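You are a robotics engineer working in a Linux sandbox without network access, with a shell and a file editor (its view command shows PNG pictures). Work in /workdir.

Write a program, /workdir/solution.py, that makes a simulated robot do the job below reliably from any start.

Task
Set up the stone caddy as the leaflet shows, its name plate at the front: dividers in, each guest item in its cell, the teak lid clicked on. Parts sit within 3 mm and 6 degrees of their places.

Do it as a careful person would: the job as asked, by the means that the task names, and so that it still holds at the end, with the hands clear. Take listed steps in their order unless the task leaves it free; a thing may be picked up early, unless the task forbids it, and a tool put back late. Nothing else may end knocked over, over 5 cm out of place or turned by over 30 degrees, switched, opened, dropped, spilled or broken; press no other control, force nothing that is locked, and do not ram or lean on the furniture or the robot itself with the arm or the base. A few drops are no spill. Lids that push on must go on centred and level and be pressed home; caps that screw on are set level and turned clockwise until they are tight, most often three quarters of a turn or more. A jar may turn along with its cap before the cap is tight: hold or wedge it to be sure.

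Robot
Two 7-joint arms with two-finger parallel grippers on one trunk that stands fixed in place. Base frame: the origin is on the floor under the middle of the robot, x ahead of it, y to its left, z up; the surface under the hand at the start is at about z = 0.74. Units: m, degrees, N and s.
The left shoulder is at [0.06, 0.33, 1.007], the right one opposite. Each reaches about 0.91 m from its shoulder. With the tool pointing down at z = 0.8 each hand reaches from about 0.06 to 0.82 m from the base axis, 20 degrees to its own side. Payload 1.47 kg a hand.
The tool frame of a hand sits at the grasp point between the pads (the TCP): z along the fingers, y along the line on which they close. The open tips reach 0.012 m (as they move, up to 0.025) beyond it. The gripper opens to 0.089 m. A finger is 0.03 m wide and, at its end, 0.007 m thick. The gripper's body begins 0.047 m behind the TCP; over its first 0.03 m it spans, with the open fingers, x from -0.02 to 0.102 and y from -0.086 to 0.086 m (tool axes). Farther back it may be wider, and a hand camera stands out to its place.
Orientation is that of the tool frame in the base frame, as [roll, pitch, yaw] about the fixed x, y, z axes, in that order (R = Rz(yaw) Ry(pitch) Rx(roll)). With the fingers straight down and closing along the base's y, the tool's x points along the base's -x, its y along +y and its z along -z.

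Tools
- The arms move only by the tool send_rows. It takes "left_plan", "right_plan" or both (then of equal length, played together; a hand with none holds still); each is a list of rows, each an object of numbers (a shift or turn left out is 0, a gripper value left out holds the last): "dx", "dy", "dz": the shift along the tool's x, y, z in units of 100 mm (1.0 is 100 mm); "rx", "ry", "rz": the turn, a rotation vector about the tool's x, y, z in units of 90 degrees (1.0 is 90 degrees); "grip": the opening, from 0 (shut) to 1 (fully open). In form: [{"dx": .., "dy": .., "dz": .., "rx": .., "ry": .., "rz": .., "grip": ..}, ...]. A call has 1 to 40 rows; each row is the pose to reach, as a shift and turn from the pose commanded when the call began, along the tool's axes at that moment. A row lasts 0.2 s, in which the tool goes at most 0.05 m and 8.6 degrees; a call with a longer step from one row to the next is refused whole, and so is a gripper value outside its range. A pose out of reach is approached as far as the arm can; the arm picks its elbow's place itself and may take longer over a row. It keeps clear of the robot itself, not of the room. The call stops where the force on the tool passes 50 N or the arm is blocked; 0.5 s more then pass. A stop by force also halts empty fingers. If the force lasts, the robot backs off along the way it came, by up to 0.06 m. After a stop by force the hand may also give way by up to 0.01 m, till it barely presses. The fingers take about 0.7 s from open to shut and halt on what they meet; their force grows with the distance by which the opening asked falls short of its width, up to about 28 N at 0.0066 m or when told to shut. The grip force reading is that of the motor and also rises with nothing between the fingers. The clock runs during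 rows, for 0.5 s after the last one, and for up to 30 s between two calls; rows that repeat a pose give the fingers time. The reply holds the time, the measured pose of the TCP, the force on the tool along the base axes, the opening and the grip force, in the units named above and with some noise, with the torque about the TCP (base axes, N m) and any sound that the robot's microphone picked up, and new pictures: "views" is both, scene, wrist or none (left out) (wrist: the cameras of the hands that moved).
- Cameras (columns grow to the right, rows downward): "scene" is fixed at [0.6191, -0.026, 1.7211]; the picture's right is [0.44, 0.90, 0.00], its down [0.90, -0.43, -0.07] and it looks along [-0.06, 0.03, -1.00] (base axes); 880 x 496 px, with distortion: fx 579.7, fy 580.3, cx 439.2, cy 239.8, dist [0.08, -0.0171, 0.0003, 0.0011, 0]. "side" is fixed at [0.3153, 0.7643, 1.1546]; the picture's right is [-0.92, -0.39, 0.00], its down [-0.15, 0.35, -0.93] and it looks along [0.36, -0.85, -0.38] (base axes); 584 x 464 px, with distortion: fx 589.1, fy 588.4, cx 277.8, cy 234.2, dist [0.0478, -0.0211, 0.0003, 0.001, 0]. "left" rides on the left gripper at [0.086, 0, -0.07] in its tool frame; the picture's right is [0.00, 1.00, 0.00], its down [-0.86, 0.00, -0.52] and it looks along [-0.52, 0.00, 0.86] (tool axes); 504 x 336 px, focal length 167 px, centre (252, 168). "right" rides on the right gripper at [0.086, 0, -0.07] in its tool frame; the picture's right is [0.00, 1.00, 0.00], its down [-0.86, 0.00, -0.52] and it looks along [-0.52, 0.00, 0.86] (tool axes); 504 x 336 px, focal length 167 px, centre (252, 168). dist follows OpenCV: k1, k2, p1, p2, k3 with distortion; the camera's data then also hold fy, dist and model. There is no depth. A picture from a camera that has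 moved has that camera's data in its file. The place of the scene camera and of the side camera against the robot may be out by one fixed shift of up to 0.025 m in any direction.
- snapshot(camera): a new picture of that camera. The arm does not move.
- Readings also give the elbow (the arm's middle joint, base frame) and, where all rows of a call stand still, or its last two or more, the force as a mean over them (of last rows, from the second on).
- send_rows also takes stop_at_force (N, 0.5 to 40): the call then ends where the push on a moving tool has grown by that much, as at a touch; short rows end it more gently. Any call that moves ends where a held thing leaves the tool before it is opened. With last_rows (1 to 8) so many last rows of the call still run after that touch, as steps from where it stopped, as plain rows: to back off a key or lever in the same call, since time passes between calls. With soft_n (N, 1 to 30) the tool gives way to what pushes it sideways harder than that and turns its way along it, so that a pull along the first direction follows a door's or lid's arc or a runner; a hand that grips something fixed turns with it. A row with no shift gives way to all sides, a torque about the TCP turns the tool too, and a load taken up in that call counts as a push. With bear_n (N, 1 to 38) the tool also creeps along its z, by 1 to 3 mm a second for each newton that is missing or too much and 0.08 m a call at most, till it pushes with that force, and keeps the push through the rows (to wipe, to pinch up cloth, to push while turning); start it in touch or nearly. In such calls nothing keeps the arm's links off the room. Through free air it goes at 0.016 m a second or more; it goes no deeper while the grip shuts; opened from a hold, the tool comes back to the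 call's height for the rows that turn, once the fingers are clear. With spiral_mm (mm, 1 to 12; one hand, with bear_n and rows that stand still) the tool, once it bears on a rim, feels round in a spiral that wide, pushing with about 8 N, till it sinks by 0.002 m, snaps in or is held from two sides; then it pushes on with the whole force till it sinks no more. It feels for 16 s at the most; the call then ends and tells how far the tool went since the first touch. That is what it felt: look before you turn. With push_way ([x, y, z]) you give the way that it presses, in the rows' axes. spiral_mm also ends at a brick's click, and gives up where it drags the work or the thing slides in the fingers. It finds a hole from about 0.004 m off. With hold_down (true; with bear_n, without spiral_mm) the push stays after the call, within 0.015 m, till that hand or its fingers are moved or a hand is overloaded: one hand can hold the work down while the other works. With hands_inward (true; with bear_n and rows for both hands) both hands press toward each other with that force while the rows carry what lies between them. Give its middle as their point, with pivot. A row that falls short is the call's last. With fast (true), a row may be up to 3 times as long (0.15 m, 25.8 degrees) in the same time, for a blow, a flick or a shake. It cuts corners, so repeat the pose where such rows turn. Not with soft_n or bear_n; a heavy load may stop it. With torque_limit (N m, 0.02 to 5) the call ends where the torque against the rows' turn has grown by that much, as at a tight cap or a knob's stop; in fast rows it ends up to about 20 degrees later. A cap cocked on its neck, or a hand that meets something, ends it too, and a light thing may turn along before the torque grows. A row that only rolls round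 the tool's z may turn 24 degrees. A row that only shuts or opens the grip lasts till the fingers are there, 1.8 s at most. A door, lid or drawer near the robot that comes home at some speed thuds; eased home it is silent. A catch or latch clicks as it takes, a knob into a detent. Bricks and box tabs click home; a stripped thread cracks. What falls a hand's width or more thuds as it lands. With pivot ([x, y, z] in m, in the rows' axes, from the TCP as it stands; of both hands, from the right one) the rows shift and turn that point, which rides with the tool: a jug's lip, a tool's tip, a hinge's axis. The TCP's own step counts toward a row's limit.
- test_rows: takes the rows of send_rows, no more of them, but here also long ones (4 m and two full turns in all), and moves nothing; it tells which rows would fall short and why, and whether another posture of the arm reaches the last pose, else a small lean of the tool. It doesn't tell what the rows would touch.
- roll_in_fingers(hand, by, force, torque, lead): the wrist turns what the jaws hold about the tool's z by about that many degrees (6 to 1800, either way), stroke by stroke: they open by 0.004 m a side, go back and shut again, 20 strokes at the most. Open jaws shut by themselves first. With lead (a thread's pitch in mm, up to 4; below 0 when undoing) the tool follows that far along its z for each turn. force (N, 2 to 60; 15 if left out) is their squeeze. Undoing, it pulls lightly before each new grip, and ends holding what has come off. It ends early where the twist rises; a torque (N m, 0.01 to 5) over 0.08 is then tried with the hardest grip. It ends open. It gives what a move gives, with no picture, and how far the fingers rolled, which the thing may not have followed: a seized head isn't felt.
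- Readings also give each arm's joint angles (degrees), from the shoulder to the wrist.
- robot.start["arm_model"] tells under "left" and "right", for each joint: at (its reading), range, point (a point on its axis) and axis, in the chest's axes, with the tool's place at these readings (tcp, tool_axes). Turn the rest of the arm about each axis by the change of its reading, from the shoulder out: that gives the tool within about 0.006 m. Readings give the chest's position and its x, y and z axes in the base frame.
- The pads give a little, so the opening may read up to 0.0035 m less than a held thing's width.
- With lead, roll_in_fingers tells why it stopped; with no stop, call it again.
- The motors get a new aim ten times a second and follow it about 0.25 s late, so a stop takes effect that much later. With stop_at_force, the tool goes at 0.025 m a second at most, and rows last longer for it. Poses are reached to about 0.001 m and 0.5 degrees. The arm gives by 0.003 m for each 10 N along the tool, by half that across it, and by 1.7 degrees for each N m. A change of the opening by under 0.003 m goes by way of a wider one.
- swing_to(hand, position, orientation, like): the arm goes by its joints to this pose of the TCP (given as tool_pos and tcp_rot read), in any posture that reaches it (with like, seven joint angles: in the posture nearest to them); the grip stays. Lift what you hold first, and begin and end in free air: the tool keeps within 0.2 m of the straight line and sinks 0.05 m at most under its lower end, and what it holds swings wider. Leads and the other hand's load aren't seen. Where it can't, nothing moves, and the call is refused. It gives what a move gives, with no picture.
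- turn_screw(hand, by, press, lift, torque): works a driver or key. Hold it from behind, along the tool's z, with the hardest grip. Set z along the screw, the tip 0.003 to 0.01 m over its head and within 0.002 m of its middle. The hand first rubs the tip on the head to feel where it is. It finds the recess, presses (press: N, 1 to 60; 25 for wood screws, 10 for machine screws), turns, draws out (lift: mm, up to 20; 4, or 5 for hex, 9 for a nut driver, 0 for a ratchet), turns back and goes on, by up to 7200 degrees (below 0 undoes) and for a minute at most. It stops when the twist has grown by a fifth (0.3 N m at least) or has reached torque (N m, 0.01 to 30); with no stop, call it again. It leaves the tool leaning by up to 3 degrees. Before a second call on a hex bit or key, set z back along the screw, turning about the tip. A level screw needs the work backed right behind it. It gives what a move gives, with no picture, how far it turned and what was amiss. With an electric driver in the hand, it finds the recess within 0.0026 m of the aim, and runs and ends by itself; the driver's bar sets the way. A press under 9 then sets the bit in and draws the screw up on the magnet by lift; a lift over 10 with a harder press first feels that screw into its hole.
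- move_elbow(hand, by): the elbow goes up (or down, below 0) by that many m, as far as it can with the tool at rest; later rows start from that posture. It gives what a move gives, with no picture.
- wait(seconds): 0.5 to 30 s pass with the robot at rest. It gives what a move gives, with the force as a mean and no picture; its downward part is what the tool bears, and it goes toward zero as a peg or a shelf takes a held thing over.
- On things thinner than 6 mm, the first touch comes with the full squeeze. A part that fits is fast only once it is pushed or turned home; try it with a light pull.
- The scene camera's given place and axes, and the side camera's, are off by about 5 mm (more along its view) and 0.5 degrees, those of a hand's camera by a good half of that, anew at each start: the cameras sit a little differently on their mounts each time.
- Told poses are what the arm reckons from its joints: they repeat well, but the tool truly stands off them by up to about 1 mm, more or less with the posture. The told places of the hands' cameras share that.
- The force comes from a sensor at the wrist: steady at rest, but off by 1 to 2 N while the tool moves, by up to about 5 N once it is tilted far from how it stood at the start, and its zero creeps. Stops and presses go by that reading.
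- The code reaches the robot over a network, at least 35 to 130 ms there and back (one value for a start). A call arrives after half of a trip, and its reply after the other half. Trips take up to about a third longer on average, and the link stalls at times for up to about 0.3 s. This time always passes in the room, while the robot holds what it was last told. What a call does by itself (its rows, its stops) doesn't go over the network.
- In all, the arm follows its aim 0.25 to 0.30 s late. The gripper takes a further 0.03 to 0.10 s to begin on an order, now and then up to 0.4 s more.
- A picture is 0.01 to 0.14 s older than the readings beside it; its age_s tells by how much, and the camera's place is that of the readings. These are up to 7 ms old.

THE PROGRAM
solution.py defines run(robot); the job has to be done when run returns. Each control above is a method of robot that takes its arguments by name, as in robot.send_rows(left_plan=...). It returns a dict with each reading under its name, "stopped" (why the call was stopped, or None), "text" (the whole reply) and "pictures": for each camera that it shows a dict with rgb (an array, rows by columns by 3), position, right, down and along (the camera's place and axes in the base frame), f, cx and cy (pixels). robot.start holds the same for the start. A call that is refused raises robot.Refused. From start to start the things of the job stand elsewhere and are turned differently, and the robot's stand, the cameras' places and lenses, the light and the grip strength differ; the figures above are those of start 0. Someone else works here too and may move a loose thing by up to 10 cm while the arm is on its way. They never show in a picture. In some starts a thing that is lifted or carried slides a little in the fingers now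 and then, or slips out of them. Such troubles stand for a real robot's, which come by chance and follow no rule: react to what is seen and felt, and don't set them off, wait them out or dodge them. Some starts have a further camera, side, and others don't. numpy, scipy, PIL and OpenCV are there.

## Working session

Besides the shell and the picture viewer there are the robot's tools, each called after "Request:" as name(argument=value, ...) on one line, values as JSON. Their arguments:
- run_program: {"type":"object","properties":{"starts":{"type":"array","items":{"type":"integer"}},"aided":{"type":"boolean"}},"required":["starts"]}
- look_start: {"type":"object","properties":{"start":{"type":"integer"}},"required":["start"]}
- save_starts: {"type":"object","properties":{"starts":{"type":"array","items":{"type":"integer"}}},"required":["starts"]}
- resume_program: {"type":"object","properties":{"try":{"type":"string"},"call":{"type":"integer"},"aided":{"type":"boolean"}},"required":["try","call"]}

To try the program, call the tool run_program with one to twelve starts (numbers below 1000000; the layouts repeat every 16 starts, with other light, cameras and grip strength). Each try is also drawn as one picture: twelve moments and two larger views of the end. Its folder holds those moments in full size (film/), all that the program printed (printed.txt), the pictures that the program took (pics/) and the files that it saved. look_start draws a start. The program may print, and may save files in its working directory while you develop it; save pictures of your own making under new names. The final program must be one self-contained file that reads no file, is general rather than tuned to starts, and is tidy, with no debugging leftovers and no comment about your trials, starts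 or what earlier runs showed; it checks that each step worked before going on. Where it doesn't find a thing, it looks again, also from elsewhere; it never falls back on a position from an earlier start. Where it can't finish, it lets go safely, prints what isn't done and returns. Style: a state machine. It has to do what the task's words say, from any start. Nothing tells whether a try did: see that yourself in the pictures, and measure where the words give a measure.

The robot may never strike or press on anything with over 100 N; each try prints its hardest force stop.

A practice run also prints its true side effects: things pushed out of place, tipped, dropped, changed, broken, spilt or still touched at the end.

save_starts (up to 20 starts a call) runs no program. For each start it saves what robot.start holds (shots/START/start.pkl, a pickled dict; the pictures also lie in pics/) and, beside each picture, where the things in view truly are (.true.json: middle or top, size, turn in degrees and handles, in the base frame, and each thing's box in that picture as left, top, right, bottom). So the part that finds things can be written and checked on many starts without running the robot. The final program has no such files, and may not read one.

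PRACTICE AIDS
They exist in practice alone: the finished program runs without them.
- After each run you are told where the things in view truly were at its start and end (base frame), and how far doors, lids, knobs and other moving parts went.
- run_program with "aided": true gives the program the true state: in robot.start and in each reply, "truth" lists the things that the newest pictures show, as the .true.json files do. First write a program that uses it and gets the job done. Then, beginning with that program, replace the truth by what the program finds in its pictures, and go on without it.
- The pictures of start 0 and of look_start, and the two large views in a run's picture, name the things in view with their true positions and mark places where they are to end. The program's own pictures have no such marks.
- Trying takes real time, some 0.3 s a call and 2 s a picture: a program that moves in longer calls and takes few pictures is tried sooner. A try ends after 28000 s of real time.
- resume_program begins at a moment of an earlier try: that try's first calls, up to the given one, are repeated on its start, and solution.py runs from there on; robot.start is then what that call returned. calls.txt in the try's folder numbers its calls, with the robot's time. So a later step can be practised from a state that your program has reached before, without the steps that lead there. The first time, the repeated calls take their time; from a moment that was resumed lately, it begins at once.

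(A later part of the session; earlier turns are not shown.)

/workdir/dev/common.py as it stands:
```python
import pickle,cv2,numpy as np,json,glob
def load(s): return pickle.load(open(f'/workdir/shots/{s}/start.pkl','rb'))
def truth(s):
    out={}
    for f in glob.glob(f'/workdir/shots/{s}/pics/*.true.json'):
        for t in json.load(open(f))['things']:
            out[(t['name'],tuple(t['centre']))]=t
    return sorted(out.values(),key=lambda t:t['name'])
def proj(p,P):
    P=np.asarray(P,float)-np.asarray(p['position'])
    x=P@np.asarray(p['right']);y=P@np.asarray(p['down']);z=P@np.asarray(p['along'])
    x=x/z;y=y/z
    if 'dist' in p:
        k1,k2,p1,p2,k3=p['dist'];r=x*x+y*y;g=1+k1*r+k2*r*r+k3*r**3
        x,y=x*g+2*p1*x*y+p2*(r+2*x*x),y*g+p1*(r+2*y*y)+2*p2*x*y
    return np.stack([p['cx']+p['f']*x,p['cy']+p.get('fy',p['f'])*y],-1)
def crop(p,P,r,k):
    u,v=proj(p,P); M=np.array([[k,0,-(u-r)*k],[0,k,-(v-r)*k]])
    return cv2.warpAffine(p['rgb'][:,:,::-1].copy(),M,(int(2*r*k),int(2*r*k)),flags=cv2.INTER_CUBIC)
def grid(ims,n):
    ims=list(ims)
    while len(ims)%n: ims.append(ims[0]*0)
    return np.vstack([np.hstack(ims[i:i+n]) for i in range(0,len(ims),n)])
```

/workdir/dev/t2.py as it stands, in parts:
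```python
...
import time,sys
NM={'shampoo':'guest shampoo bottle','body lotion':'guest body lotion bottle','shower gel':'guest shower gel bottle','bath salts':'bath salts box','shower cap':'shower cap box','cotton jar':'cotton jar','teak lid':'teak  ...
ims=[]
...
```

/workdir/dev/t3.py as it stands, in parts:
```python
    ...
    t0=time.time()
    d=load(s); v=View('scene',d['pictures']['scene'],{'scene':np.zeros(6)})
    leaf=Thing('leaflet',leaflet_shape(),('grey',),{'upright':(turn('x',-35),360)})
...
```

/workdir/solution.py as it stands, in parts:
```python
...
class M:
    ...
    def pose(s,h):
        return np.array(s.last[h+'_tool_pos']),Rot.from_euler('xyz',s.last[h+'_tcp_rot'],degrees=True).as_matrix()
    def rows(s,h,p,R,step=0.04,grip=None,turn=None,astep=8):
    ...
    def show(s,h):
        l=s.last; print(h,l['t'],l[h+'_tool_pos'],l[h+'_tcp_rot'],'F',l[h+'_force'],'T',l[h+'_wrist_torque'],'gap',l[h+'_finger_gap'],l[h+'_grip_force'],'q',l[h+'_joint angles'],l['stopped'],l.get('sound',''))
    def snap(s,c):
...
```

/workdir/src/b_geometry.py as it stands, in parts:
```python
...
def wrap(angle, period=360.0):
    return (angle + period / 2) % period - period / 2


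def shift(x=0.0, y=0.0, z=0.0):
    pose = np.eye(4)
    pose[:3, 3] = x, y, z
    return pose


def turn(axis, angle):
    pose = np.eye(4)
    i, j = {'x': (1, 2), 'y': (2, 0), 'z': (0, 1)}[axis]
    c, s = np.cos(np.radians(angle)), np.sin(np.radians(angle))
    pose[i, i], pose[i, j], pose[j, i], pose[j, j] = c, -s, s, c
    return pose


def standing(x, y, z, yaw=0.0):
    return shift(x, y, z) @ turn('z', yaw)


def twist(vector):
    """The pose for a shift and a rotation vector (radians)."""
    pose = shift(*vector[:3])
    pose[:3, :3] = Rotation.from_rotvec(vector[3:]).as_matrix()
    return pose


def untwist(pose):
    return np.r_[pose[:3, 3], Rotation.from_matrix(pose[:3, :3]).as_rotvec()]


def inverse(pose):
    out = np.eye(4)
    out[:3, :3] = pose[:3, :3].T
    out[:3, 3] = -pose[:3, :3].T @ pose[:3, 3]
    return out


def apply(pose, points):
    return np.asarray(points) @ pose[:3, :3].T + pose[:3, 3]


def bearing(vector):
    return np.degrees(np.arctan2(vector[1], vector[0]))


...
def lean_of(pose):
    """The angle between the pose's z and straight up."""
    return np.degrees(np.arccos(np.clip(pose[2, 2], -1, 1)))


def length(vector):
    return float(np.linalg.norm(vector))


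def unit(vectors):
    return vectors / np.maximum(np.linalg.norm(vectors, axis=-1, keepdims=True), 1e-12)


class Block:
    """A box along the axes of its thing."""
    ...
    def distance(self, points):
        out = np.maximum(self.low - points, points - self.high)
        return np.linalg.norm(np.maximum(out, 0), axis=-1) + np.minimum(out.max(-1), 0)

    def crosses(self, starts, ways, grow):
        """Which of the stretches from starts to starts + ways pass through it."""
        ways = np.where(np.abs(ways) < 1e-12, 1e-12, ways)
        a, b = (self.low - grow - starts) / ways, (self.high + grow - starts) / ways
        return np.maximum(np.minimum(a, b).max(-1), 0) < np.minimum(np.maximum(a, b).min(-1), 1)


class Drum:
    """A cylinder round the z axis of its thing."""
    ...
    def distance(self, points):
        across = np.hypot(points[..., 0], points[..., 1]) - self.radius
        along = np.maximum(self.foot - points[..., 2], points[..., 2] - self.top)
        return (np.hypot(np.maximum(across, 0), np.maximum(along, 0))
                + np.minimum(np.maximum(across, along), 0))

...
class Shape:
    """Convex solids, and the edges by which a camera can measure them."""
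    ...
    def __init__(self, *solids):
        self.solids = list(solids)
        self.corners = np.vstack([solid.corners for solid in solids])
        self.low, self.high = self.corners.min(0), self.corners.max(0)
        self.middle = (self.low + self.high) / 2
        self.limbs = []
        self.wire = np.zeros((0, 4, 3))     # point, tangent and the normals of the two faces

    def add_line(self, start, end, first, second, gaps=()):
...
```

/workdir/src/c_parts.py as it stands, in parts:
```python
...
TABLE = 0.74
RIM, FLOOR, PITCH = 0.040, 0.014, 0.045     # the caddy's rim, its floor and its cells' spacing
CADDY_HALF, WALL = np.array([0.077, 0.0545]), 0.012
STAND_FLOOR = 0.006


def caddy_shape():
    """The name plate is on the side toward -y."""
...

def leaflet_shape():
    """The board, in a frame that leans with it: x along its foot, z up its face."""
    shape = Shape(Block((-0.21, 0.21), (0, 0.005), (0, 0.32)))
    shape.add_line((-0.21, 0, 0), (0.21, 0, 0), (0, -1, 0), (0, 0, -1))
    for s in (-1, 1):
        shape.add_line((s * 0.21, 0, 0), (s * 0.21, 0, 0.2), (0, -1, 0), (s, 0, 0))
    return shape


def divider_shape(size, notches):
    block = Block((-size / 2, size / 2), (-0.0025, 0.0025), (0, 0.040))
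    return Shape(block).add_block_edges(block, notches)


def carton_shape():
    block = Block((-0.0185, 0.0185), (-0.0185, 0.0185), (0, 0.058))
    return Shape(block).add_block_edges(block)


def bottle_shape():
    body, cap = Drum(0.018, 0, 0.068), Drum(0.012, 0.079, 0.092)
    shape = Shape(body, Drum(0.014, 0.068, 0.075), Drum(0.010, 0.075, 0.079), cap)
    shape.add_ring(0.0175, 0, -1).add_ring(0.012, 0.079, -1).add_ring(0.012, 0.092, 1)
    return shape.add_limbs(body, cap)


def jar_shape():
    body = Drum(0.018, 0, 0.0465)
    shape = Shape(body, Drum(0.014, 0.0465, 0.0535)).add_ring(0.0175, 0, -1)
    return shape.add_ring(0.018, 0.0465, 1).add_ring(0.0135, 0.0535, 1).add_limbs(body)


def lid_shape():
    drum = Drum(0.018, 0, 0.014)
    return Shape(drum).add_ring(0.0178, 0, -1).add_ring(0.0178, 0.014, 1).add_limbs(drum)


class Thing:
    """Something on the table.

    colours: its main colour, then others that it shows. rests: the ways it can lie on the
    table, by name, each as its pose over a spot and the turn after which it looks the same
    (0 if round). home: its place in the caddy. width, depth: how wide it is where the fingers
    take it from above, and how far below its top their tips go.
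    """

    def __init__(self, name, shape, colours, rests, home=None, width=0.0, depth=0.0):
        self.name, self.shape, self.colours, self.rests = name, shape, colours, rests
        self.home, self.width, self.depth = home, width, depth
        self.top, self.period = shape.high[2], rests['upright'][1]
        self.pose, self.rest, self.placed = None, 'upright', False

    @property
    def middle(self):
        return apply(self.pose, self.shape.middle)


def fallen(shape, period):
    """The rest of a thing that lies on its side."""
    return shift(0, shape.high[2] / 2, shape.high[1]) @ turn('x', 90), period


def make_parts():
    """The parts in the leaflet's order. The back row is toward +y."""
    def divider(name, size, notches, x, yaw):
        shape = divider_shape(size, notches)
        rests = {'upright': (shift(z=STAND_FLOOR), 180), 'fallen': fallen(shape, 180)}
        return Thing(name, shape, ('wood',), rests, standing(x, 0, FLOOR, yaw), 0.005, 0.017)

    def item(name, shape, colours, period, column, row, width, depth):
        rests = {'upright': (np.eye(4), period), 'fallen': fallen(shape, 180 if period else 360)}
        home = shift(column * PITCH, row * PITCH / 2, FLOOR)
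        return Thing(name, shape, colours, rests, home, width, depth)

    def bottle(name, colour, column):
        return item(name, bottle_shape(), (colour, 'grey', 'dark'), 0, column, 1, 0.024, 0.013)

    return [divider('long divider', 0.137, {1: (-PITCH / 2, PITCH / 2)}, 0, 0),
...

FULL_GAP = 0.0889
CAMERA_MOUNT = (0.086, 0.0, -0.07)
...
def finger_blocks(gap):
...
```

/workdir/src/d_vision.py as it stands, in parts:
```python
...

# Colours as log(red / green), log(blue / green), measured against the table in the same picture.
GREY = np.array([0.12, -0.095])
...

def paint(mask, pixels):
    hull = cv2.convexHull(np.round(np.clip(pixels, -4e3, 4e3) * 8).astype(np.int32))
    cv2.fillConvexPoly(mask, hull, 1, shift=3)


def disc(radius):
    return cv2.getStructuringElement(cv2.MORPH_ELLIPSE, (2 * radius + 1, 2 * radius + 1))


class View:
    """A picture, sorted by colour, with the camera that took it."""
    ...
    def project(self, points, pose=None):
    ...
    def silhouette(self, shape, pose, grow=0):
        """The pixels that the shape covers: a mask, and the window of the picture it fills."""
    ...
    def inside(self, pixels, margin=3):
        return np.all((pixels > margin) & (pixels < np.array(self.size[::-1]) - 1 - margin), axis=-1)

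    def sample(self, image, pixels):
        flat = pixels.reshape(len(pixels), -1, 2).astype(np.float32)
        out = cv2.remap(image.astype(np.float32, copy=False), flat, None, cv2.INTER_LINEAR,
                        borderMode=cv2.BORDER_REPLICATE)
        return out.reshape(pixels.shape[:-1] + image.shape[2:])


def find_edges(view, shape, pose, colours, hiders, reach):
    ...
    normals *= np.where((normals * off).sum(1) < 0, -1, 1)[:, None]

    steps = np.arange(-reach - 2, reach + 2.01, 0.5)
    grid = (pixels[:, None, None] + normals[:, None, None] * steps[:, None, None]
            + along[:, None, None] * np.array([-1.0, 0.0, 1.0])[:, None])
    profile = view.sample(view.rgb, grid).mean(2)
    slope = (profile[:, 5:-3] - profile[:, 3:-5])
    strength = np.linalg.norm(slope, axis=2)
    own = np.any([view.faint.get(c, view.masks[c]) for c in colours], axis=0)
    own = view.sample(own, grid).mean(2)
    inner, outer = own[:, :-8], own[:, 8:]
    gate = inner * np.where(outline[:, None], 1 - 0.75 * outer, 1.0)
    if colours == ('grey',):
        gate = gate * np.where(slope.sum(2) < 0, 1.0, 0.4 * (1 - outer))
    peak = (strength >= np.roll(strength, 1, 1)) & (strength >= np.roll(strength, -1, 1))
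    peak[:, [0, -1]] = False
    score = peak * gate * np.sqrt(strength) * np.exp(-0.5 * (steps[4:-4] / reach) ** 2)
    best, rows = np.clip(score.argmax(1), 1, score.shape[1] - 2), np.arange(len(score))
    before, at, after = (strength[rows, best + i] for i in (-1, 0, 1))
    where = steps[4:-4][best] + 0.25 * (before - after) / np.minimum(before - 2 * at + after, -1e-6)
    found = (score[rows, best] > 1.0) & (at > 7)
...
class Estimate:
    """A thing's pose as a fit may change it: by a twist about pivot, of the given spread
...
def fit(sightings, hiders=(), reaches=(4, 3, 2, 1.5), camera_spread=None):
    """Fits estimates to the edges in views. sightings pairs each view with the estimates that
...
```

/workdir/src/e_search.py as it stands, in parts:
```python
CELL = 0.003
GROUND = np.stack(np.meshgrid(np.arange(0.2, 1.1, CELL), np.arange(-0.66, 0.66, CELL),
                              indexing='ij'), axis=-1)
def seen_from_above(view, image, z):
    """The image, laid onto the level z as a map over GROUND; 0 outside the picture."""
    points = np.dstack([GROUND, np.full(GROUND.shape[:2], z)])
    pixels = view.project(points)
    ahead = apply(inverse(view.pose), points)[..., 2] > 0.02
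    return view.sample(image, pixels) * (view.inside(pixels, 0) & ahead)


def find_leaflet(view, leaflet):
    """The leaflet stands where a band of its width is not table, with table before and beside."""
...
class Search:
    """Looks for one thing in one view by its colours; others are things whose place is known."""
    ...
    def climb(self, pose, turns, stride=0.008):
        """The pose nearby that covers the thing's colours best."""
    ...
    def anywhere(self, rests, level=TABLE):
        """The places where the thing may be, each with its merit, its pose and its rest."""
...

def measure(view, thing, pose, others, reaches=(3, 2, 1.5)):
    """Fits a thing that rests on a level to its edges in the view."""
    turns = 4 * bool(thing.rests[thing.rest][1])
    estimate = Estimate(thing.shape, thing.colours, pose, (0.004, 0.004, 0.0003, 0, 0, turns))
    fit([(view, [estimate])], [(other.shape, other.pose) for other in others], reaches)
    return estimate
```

View /workdir/dev/out/a.png

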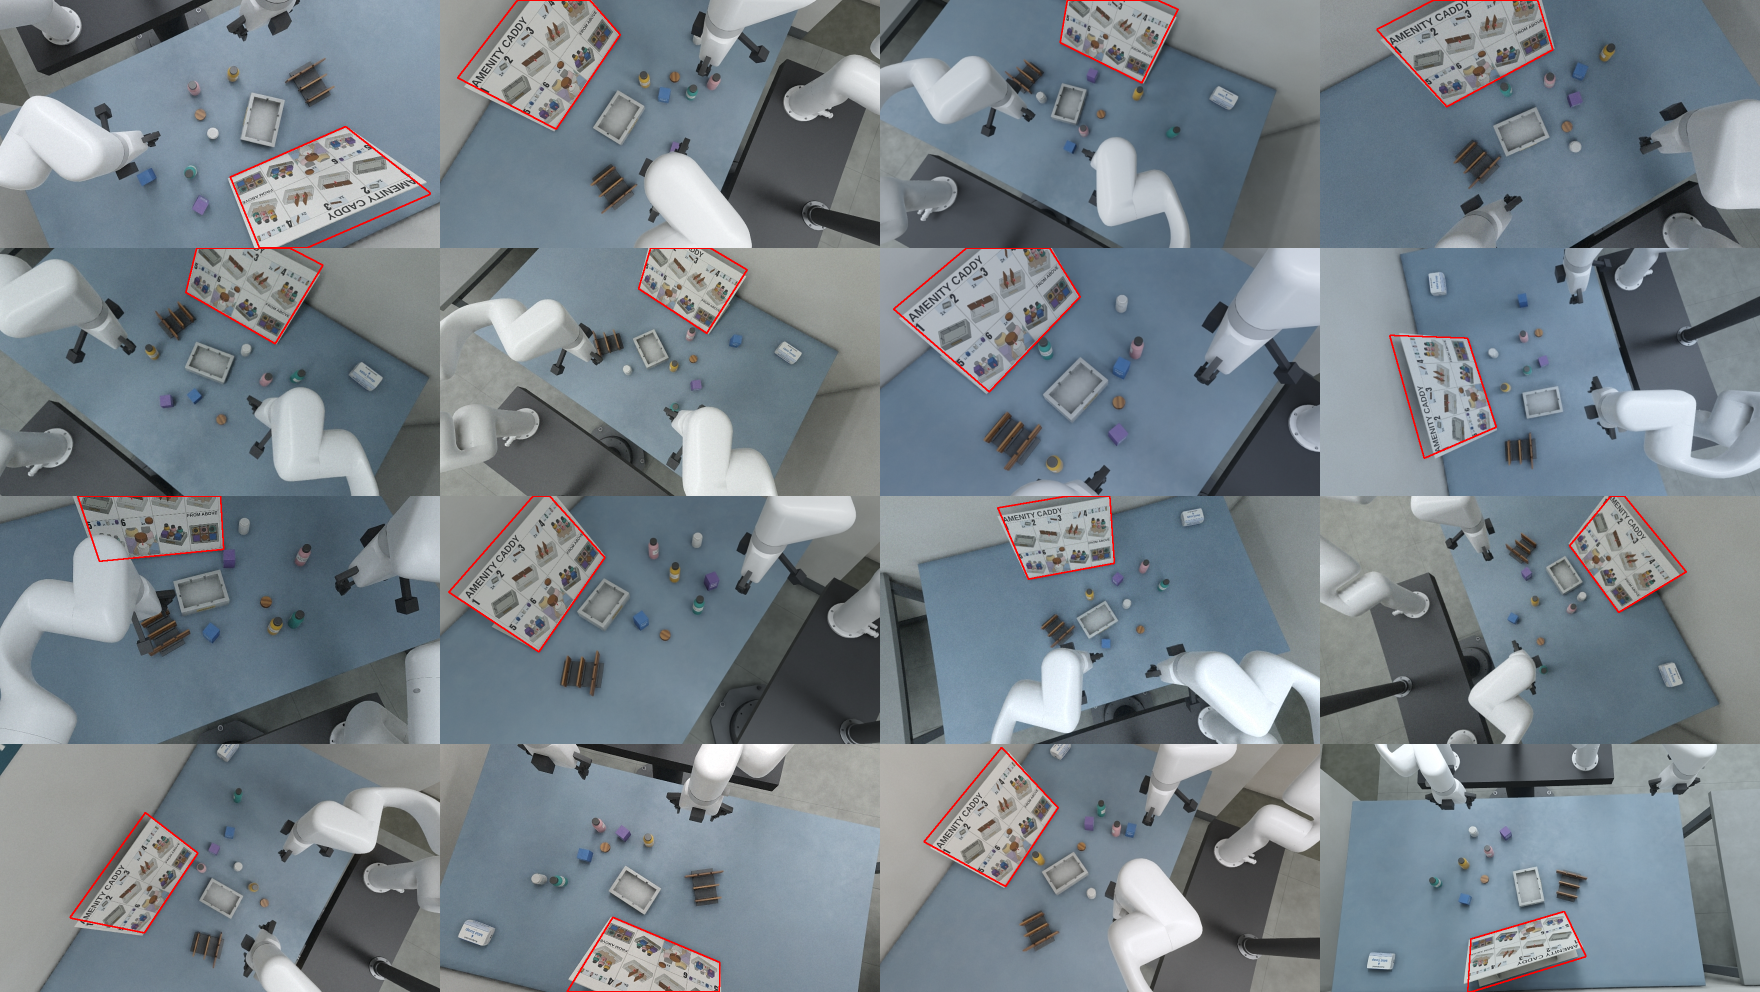

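```bash
cd /workdir/dev && cat > t4.py <<'E'
from lib import *
from scipy.optimize import least_squares
from common import crop
ims=[]
for s in (0,1,7,10,12,14,15,9):
    d=load(s);T=truth(s); v=View('scene',d['pictures']['scene'],{'scene':np.zeros(6)})
    cad=Thing('caddy',caddy_shape(),('grey',),{'upright':(np.eye(4),180)})
    t=[t for t in T if t['name']=='stone caddy'][0]; P=standing(*t['centre'][:2],TABLE,t['yaw'])
    p=Search(v,cad,[]).climb(P,180,0.016); v.fixes['scene'][:3]=-v.told[:3,:3].T@(p[:3,3]-P[:3,3])
    fit([(v,[Estimate(cad.shape,cad.colours,P,np.zeros(6))])],camera_spread=(.02,.02,.015,.5,.5,.5))
    leaf=Thing('leaflet',leaflet_shape(),('grey',),{'upright':(turn('x',-35),360)})
    m,pose=find_leaflet(v,leaf); pose=measure(v,leaf,pose,[],(4,3,2)).pose@turn('x',35)
    gray=cv2.GaussianBlur(v.rgb[...,0],(0,0),1.0)
    def outline(q):
        w,L,lean,z0=q[3:]
        B=pose@standing(q[0],q[1],z0,q[2]*500)@turn('x',-lean*1000)
        u=np.linspace(0.03,.97,30)[:,None]
        c=np.array([(-w,0,0),(w,0,0),(w,0,L),(-w,0,L)]); n=np.array([(0,0,-1),(1,0,0),(0,0,1),(-1,0,0)])
        pts=np.vstack([c[i]+(c[(i+1)%4]-c[i])*u for i in range(4)]); nn=np.repeat(n,30,0)
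        return v.project(apply(B,pts-nn*.002)),v.project(apply(B,pts+nn*.002)),v.project(apply(B,c))
    def sc(q):
        a,b,_=outline(q); k=v.inside(a)&v.inside(b)
        return np.sqrt(np.abs(v.sample(gray,a[None])-v.sample(gray,b[None]))[0])[k].sum()
    best=(0,)
    rng=np.random.default_rng(0)
    for lean in (.015,.02,.025,.03,.035):
      for L in (.26,.28,.3,.32):
        q=np.array([0,0,0,.21,L,lean,0.0]);b=sc(q)
        for it in range(500):
            r=q+rng.normal(size=7)*np.array([1,1,1,.7,2,1,0])*.002*(rng.random(7)<.5); c=sc(r)
            if c>b:q,b=r,c
        if b>best[0]: best=(b,q)
    print(s,round(best[0]),np.round(best[1]*1000,1))
    im=v.rgb[:,:,::-1].astype(np.uint8).copy(); cv2.polylines(im,[np.int32(outline(best[1])[2])],True,(0,0,255),1); ims.append(im)
cv2.imwrite('out/a.png',grid([ims[i] for i in (0,2,4,6)],2))
E
python t4.py
```

```text
0 883 [-2.400e+00 -1.000e-01  3.000e-01  2.122e+02  3.026e+02  3.050e+01
  0.000e+00]
1 710 [-4.500e+00  3.000e-01  0.000e+00  2.113e+02  3.039e+02  2.960e+01
  0.000e+00]
7 769 [ 3.400e+00 -1.000e-01  3.000e-01  2.121e+02  3.048e+02  3.000e+01
  0.000e+00]
10 757 [-3.000e+00 -1.000e-01 -1.000e-01  2.106e+02  3.036e+02  2.990e+01
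  0.000e+00]
12 791 [ -2.5   0.4   0.5 212.4 302.8  30.5   0. ]
14 844 [-5.200e+00 -0.000e+00 -1.000e-01  2.108e+02  3.050e+02  2.930e+01
  0.000e+00]
15 744 [-4.500e+00 -2.000e-01  5.000e-01  2.131e+02  2.981e+02  3.130e+01
  0.000e+00]
9 781 [ 5.000e-01 -5.000e-01 -2.000e-01  2.120e+02  3.022e+02  3.050e+01
  0.000e+00]
```

View /workdir/dev/out/a.png

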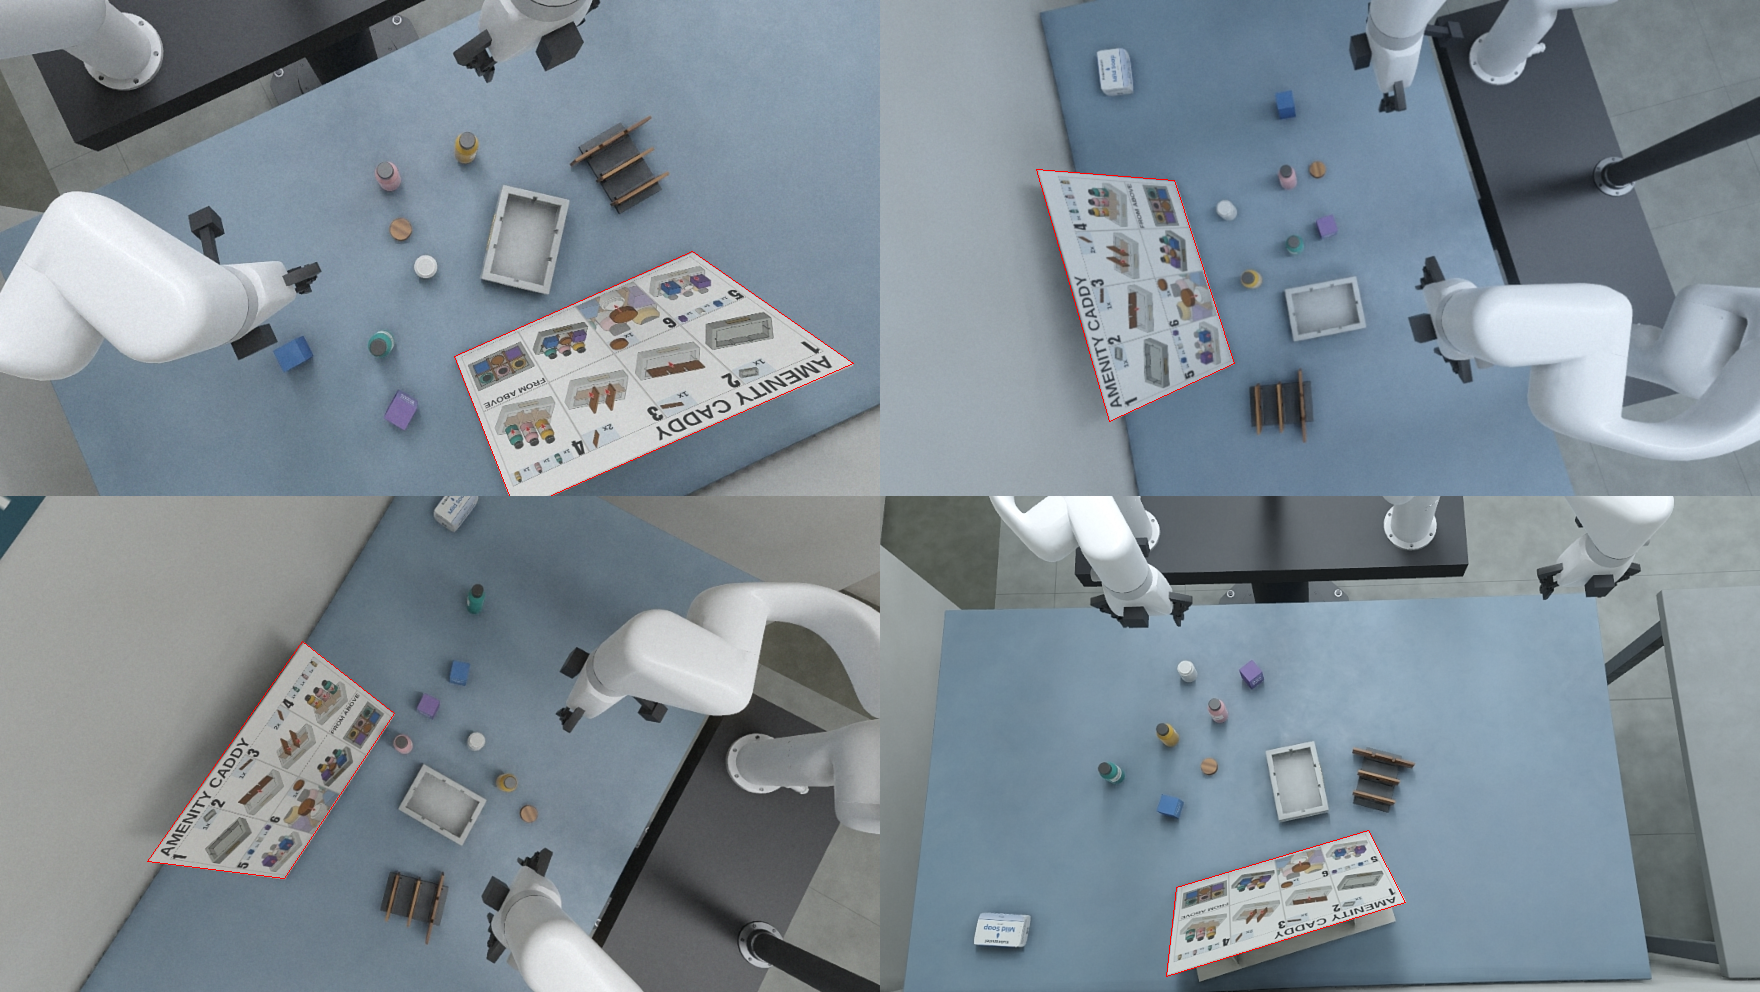

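```bash
cd /workdir && python - <<'E'
p='src/c_parts.py'; s=open(p).read()
a=s.index('def leaflet_shape'); b=s.index('def divider_shape')
s=s[:a]+'''def leaflet_shape():
    """The board, in a frame that leans with it: x along its foot, z up its face."""
    half, height = 0.2115, 0.303
    shape = Shape(Block((-half, half), (0, 0.005), (0, height)))
    shape.add_line((-half, 0, 0), (half, 0, 0), (0, -1, 0), (0, 0, -1))
    for s in (-1, 1):
        shape.add_line((s * half, 0, 0), (s * half, 0, 0.2), (0, -1, 0), (s, 0, 0))
    return shape


'''+s[b:]
a=s.index('class Thing'); b=s.index('FULL_GAP')
s=s[:a]+'''class Thing:
    """Something on the table.

    colours: its main colour, then others that it shows. rests: the ways it can lie on the
    table, by name, each as its pose over a spot and the turn after which it looks the same
    (0 if round).
    """

    def __init__(self, name, shape, colours, rests):
        self.name, self.shape, self.colours, self.rests = name, shape, colours, rests
        self.top, self.period = shape.high[2], rests['upright'][1]
        self.pose, self.rest = None, 'upright'

    @property
    def middle(self):
        return apply(self.pose, self.shape.middle)


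class Part(Thing):
    """Something that goes into the caddy.

    home: its pose there. entry: how far above that it first meets something. head, waist: where
    the fingers can take it, each as the height of their tips on it and its width there. A part
    goes in held by its head; one with a waist can also be stood on the table.
    """

    def __init__(self, name, shape, colours, rests, home, entry, head, waist=None):
        super().__init__(name, shape, colours, rests)
        self.home, self.entry, self.head, self.waist = home, entry, head, waist
        self.placed = False

    def spins(self):
        """The turns about its own axis after which it is as it was."""
        return [turn('z', angle) for angle in range(0, 360, self.period or 15)]


def make_caddy():
    return Thing('caddy', caddy_shape(), ('grey', *HUES, 'dark'), {'upright': (np.eye(4), 180)})


def make_leaflet():
    return Thing('leaflet', leaflet_shape(), ('grey', *HUES), {'upright': (turn('x', -30), 360)})


def make_parts():
    """The parts in the leaflet's order. The back row is toward +y."""
    def fallen(shape, period):
        return shift(0, shape.high[2] / 2, shape.high[1]) @ turn('x', 90), period

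    def divider(name, size, notches, x, yaw, entry):
        shape = divider_shape(size, notches)
        rests = {'upright': (shift(z=STAND_FLOOR), 180), 'fallen': fallen(shape, 180)}
        home = standing(x, 0, FLOOR, yaw)
        return Part(name, shape, ('wood',), rests, home, entry, (0.023, 0.005))

    def item(name, shape, colours, period, column, row, head, waist):
        rests = {'upright': (np.eye(4), period), 'fallen': fallen(shape, 180 if period else 360)}
        home = shift(column * PITCH, row * PITCH / 2, FLOOR)
        return Part(name, shape, colours, rests, home, DIVIDER_HEIGHT, head, waist)

    def bottle(name, colour, column):
        return item(name, bottle_shape(), (colour, 'grey', 'dark'), 0, column, 1,
                    (0.080, 0.024), (0.042, 0.036))

    def carton(name, colour, column):
        return item(name, carton_shape(), (colour,), 90, column, -1, (0.044, 0.037), (0.026, 0.037))

    return [divider('long divider', 0.137, {1: (-PITCH / 2, PITCH / 2)}, 0, 0, RIM - FLOOR),
            divider('first short divider', 0.092, {-1: (0,)}, -PITCH / 2, 90, DIVIDER_HEIGHT),
            divider('second short divider', 0.092, {-1: (0,)}, PITCH / 2, 90, DIVIDER_HEIGHT),
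            bottle('shampoo', 'yellow', -1),
            bottle('body lotion', 'pink', 0),
            bottle('shower gel', 'teal', 1),
            carton('bath salts', 'purple', -1),
            carton('shower cap', 'blue', 1),
            item('cotton jar', jar_shape(), ('grey',), 0, 0, -1, (0.0475, 0.028), (0.020, 0.036)),
            Part('teak lid', lid_shape(), ('wood',), {'upright': (np.eye(4), 0)},
                 shift(0, -PITCH / 2, FLOOR + 0.0465), 0.007, (0.006, 0.036), (0.003, 0.036))]


'''+s[b:]
s=s.replace("STAND_FLOOR = 0.006\n","""STAND_FLOOR, STAND_TOP, DIVIDER_HEIGHT = 0.006, 0.017, 0.040

# Colours as log(red / green), log(blue / green), measured against the table in the same picture:
# that of grey things, and from there each hue's range of directions and its least strength.
GREY = np.array([0.12, -0.095])
HUES = {'teal': (163, 215, 0.30), 'blue': (115, 158, 0.33), 'purple': (45, 100, 0.20),
        'pink': (-18, 35, 0.14), 'wood': (-63, -28, 0.13), 'yellow': (-95, -65, 0.28)}
""").replace("(-0.0025, 0.0025), (0, 0.040))","(-0.0025, 0.0025), (0, DIVIDER_HEIGHT))")
s+='''

def gripper_points(gap):
    """Points on the skin of the fingers, the gripper's body, its camera and the wrist."""
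    bulk = [Block((-0.022, 0.022), (-0.05, 0.05), (-0.08, -0.047)),
            Block((0.02, 0.106), (-0.025, 0.025), (-0.16, -0.058)),
            Drum(0.045, -0.16, -0.075), Drum(0.06, -0.32, -0.16)]
    return np.vstack([block.skin(0.008) for block in finger_blocks(gap)[:4] + finger_blocks(gap)[5:9]]
                     + [solid.skin(0.02) for solid in finger_blocks(gap)[4::5] + bulk])
'''
open(p,'w').write(s)

p='src/d_vision.py'; s=open(p).read()
a=s.index('# Colours as log'); b=s.index('def paint')
s=s[:a]+s[b:]
s=s.replace("if colours == ('grey',):","if colours[0] == 'grey':").replace("for c in colours], axis=0)\n    own = view","for c in colours], axis=0)\n    if colours[0] == 'grey':\n        own = view.masks['grey']\n    own = view")
open(p,'w').write(s)

p='src/b_geometry.py'; s=open(p).read()
s=s.replace('''    def crosses(self, starts, ways, grow):
        """Which of''','''    def skin(self, step):
        lines = [np.linspace(a, b, int(np.ceil((b - a) / step)) + 1)
                 for a, b in zip(self.low, self.high)]
        points = np.stack(np.meshgrid(*lines), axis=-1).reshape(-1, 3)
        return points[self.distance(points) > -1e-9]

    def crosses(self, starts, ways, grow):
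        """Which of''')
s=s.replace('''    def crosses(self, starts, ways, grow):
        a = np.maximum(''','''    def skin(self, step):
        heights = np.linspace(self.foot, self.top, int(np.ceil((self.top - self.foot) / step)) + 1)
        return np.vstack([self.corners[:20] * (1, 1, 0) + (0, 0, z) for z in heights])

    def crosses(self, starts, ways, grow):
        a = np.maximum(''')
s=s.replace('''        self.limbs = []
''','''        self.skin = np.vstack([solid.skin(0.012) for solid in solids])
        self.limbs = []
''')
open(p,'w').write(s)

p='src/e_search.py'; s=open(p).read()
a=s.index('def measure')
s=s[:a]+'''def measure(view, thing, pose, hiders, reaches=(3, 2, 1.5)):
    """Fits a thing that rests on a level to its edges in the view."""
    turns = 4 * bool(thing.period or lean_of(pose) > 45)
    estimate = Estimate(thing.shape, thing.colours, pose, (0.004, 0.004, 0.0003, 0, 0, turns))
    fit([(view, [estimate])], hiders, reaches)
    return estimate
'''
open(p,'w').write(s)
E
cat > src/f_world.py <<'E'


# ---------------------------------------------------------------------------------------------
# What is known of the table
# ---------------------------------------------------------------------------------------------

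class World:
    """The things, where they were last seen, and the bare table between them."""

    def __init__(self):
        self.fixes = {camera: np.zeros(6) for camera in ('scene', 'side', 'left', 'right')}
        self.leaflet, self.caddy, self.parts = make_leaflet(), make_caddy(), make_parts()
        self.jar, self.lid = self.parts[-2:]
        self.front_known = False
        self.room = np.zeros(GROUND.shape[:2], np.float32)

    def known(self, *but):
        return [thing for thing in [self.leaflet, self.caddy] + self.parts
                if thing.pose is not None and thing not in but]

    def loose(self):
        return [part for part in self.parts if not part.placed]

    def hiders(self, *but):
        """All that may hide an edge from a camera, the rails of the dividers' stand included."""
        rails = Shape(Block((-0.036, 0.036), (-0.007, 0.007), (0, STAND_TOP - STAND_FLOOR)))
        return ([(thing.shape, thing.pose) for thing in self.known(*but)]
                + [(rails, part.pose) for part in self.loose()
                   if not part.waist and part.pose is not None and part.rest == 'upright'])

    def move_caddy(self, pose):
        """Gives the caddy a new pose; what is in it goes along."""
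        for part in self.parts:
            if part.placed:
                part.pose = pose @ inverse(self.caddy.pose) @ part.pose
        self.caddy.pose = pose

    def merit(self, view, thing):
        return Search(view, thing, self.known(thing)).merit(thing.pose)

    def find(self, view, thing):
        """The thing's pose and rest, wherever in the view it is; None if it doesn't show."""
        others = [other for other in self.known(thing)
                  if not (thing is self.caddy and other in self.parts and other.placed)]
        best, found = 0.85, None
        for merit, pose, rest in Search(view, thing, others).anywhere(thing.rests):
            if merit > 0.55:
                estimate = measure(view, thing, pose, self.hiders(thing))
                score = merit + 0.5 * estimate.share + 0.1 * (rest == 'upright')
                if score > best:
                    best, found = score, (estimate.pose, rest)
        return found

    def survey(self, view):
        """Forgets the loose parts that have left their places, and seeks all that is missing."""
        if self.leaflet.pose is None:
            merit, pose = find_leaflet(view, self.leaflet)
            if merit < 0.5:
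                return
            self.leaflet.pose = measure(view, self.leaflet, pose, [], (4, 3, 2)).pose
        for part in self.loose():
            if part.pose is not None and (self.merit(view, part) or 1) < 0.6:
                part.pose = None
        for thing in [self.caddy] + self.loose():
            if thing.pose is None:
                thing.pose, thing.rest = self.find(view, thing) or (None, 'upright')

    def chart_room(self, view):
        """Maps how far each spot is from anything but bare table and the known things."""
        bare = view.masks['table'] & ~view.masks['dark']
        for thing in self.known(self.leaflet):
            if thing is self.caddy or thing.waist or thing.placed or thing.rest != 'upright':
                mask, window = view.silhouette(thing.shape, thing.pose, 5)
                bare[window] |= mask
        bare = cv2.morphologyEx(bare.astype(np.uint8), cv2.MORPH_CLOSE, disc(2))
        chart = seen_from_above(view, bare, TABLE + STAND_TOP / 2) > 0.5
        self.room = cv2.distanceTransform(chart.astype(np.uint8), cv2.DIST_L2, 5) * CELL

    def room_at(self, points):
        cells = np.round((points[..., :2] - GROUND[0, 0]) / CELL).astype(int)
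        cells = np.clip(cells, 0, np.array(self.room.shape) - 1)
        return self.room[cells[..., 0], cells[..., 1]]

    def clearance(self, points, *but):
        """How near the points come to a thing, or to low clutter; 0.03 at the most."""
        points = points.reshape(-1, 3)
        least = 0.03
        low = points[points[:, 2] < TABLE + STAND_TOP + least]
        if len(low):
            above = np.maximum(low[:, 2] - TABLE - STAND_TOP, 0)
            least = min(least, np.hypot(self.room_at(low), above).min())
        for thing in self.known(*but):
            corners = apply(thing.pose, thing.shape.corners)
            near = np.all((points > corners.min(0) - least) & (points < corners.max(0) + least), 1)
            if near.any():
                local = apply(inverse(thing.pose), points[near])
                least = min(least, thing.shape.distance(local).min())
        return least
E
cat > src/g_arms.py <<'E'


# ---------------------------------------------------------------------------------------------
# The arms
# ---------------------------------------------------------------------------------------------

DOWN = turn('x', 180)
MOST_STRETCH, MOST_ROLL = 0.636, 160


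class Setback(Exception):
    """A step didn't work out."""


def pointing_down(x, y, z, yaw):
    """The tool's pose with the fingers straight down and the camera on the bearing yaw."""
    return standing(x, y, z, yaw) @ DOWN


def between(start, end, stride, swing=8.0):
    """Poses along the straight way to end, at most stride and swing apart."""
    step = untwist(inverse(start) @ end)
    count = int(np.ceil(max(length(step[:3]) / stride, np.degrees(length(step[3:])) / swing, 0.5)))
    return [start @ twist(step * i / count) for i in range(1, count + 1)]


class Hand:
    """One arm, moved by the poses of its tool."""

    def __init__(self, robot, name, side):
        self.robot, self.name, self.side = robot, name, side
        self.shoulder = np.array([0.06, 0.33 * side, 1.007])
        self.read(robot.start)
        self.aim = self.pose
        self.held = self.hold = None        # the part in the fingers, and its pose in the tool
        self.parked = self.calibrated = False

    def read(self, reply):
        self.reply = reply
        self.pose = shift(*reply[self.name + '_tool_pos'])
        angles = reply[self.name + '_tcp_rot']
        self.pose[:3, :3] = Rotation.from_euler('xyz', angles, degrees=True).as_matrix()
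        self.gap = reply[self.name + '_finger_gap']
        self.force = np.array(reply.get(self.name + '_mean force', reply[self.name + '_force']))

    def stretch(self, pose):
        """How far the arm has to span from the shoulder to the wrist."""
        span = pose[:3, 3] - 0.247 * pose[:3, 2] - self.shoulder
        along = span @ pose[:3, 2]
        return np.hypot(along, length(span - along * pose[:3, 2]) - 0.076)

    def azimuth(self, pose):
        return bearing(pose[:3, 3] - self.shoulder)

    def roll(self, pose):
        """The turn of the last joint: 0 with the camera away from the shoulder."""
        yaw = np.degrees(np.arctan2(pose[1, 0] + pose[0, 1], pose[0, 0] - pose[1, 1]))
        return wrap(yaw - self.azimuth(pose))

    def reaches(self, pose):
        return (self.stretch(pose) < MOST_STRETCH + 1e-4 and abs(self.roll(pose)) < MOST_ROLL
                and length((pose[:3, 3] - 0.247 * pose[:3, 2] - self.shoulder)[:2]) > 0.2)

    def drawn_in(self, pose):
        """The pose, brought toward the shoulder as far as the arm's length asks."""
        while self.stretch(pose) > MOST_STRETCH:
            pose = shift(*unit((self.shoulder - pose[:3, 3])[:2]) * 0.002) @ pose
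        return pose

    def send(self, poses, opening=None, **options):
        """Runs rows through the poses; tells whether they ran to their end."""
        self.parked = False
        for first in range(0, len(poses), 20):
            rows = []
            for pose in poses[first:first + 20]:
                step = untwist(inverse(self.aim) @ pose) * np.repeat((10, 2 / np.pi), 3)
                rows.append(dict(zip(('dx', 'dy', 'dz', 'rx', 'ry', 'rz'), step.tolist())))
                if opening is not None:
                    rows[-1]['grip'] = float(min(opening / FULL_GAP, 1))
            self.read(self.robot.send_rows(**{self.name + '_plan': rows}, **options))
            self.aim = pose
            if self.reply['stopped'] or length(self.pose[:3, 3] - pose[:3, 3]) > 0.012:
                self.aim = self.pose
                return False
        return True

    def follow(self, poses, stride=0.04, opening=None, rest=0):
        """Goes through the poses in free air, and rests for so many rows at the last."""
        way = [step for start, end in zip([self.aim] + poses, poses)
               for step in between(start, end, stride)]
        if not self.send(way + way[-1:] * rest, opening):
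            raise Setback('the %s hand was stopped: %s' % (self.name, self.reply['stopped']))

    def feel(self, goal, force, stride=0.004):
        """Goes straight toward the goal; tells whether it touched something before."""
        return not self.send(between(self.aim, goal, stride), stop_at_force=force)

    def grip(self, opening):
        self.send([self.aim], opening)

    def settle(self, goal):
        """Comes down onto the goal closely. The arm doesn't follow very small steps, so each
        correction goes by way of a pose above."""
        aim = goal
        for _ in range(4):
            self.follow([shift(z=0.004) @ aim, shift(z=0.004) @ aim, aim], 0.01, rest=3)
            miss = untwist(inverse(self.pose) @ goal)
            if length(miss[:2]) < 0.00025 and np.degrees(np.abs(miss[3:]).max()) < 0.15:
                break
            aim = aim @ twist(0.8 * miss)

    def look(self, fixes):
        self.send([self.aim] * 2, views='wrist')
        return View(self.name, self.reply['pictures'][self.name], fixes, self.pose, self.gap)

    def park(self):
        """Swings in beside the trunk, clear of the cameras' sight, with the elbow up."""
        if not self.parked:
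            place = [0.27, 0.41 * self.side, 1.0]
            azimuth = bearing(place - self.shoulder)
            self.read(self.robot.swing_to(
                hand=self.name, position=place, orientation=[180.0, 0.0, 90.0 * self.side],
                like=[-azimuth * self.side, 0, 0, 110, 0, 60, 90 - abs(azimuth)]))
            self.aim, self.parked = self.pose, True
E
cat > dev/build.sh <<'E'
#!/bin/bash
# usage: build.sh [extra dev files]
cd /workdir && cat src/[a-y]_*.py "$@" > solution.py && python -c "compile(open('solution.py').read(),'s','exec')"
E
chmod +x dev/build.sh
cat > dev/e5.py <<'E'
def run(robot):
    hands=[Hand(robot,'left',1),Hand(robot,'right',-1)]
    for h in hands:
        h.park(); print(h.name,h.reply['t'],h.reply['stopped'],np.round(h.pose[:3,3],3),h.reply[h.name+'_joint angles'],h.reply[h.name+'_elbow'])
    r=robot.snapshot(camera='scene'); import pickle; pickle.dump(r,open('scene.pkl','wb'))
E
dev/build.sh dev/e5.py
```

```text
(no output)
```

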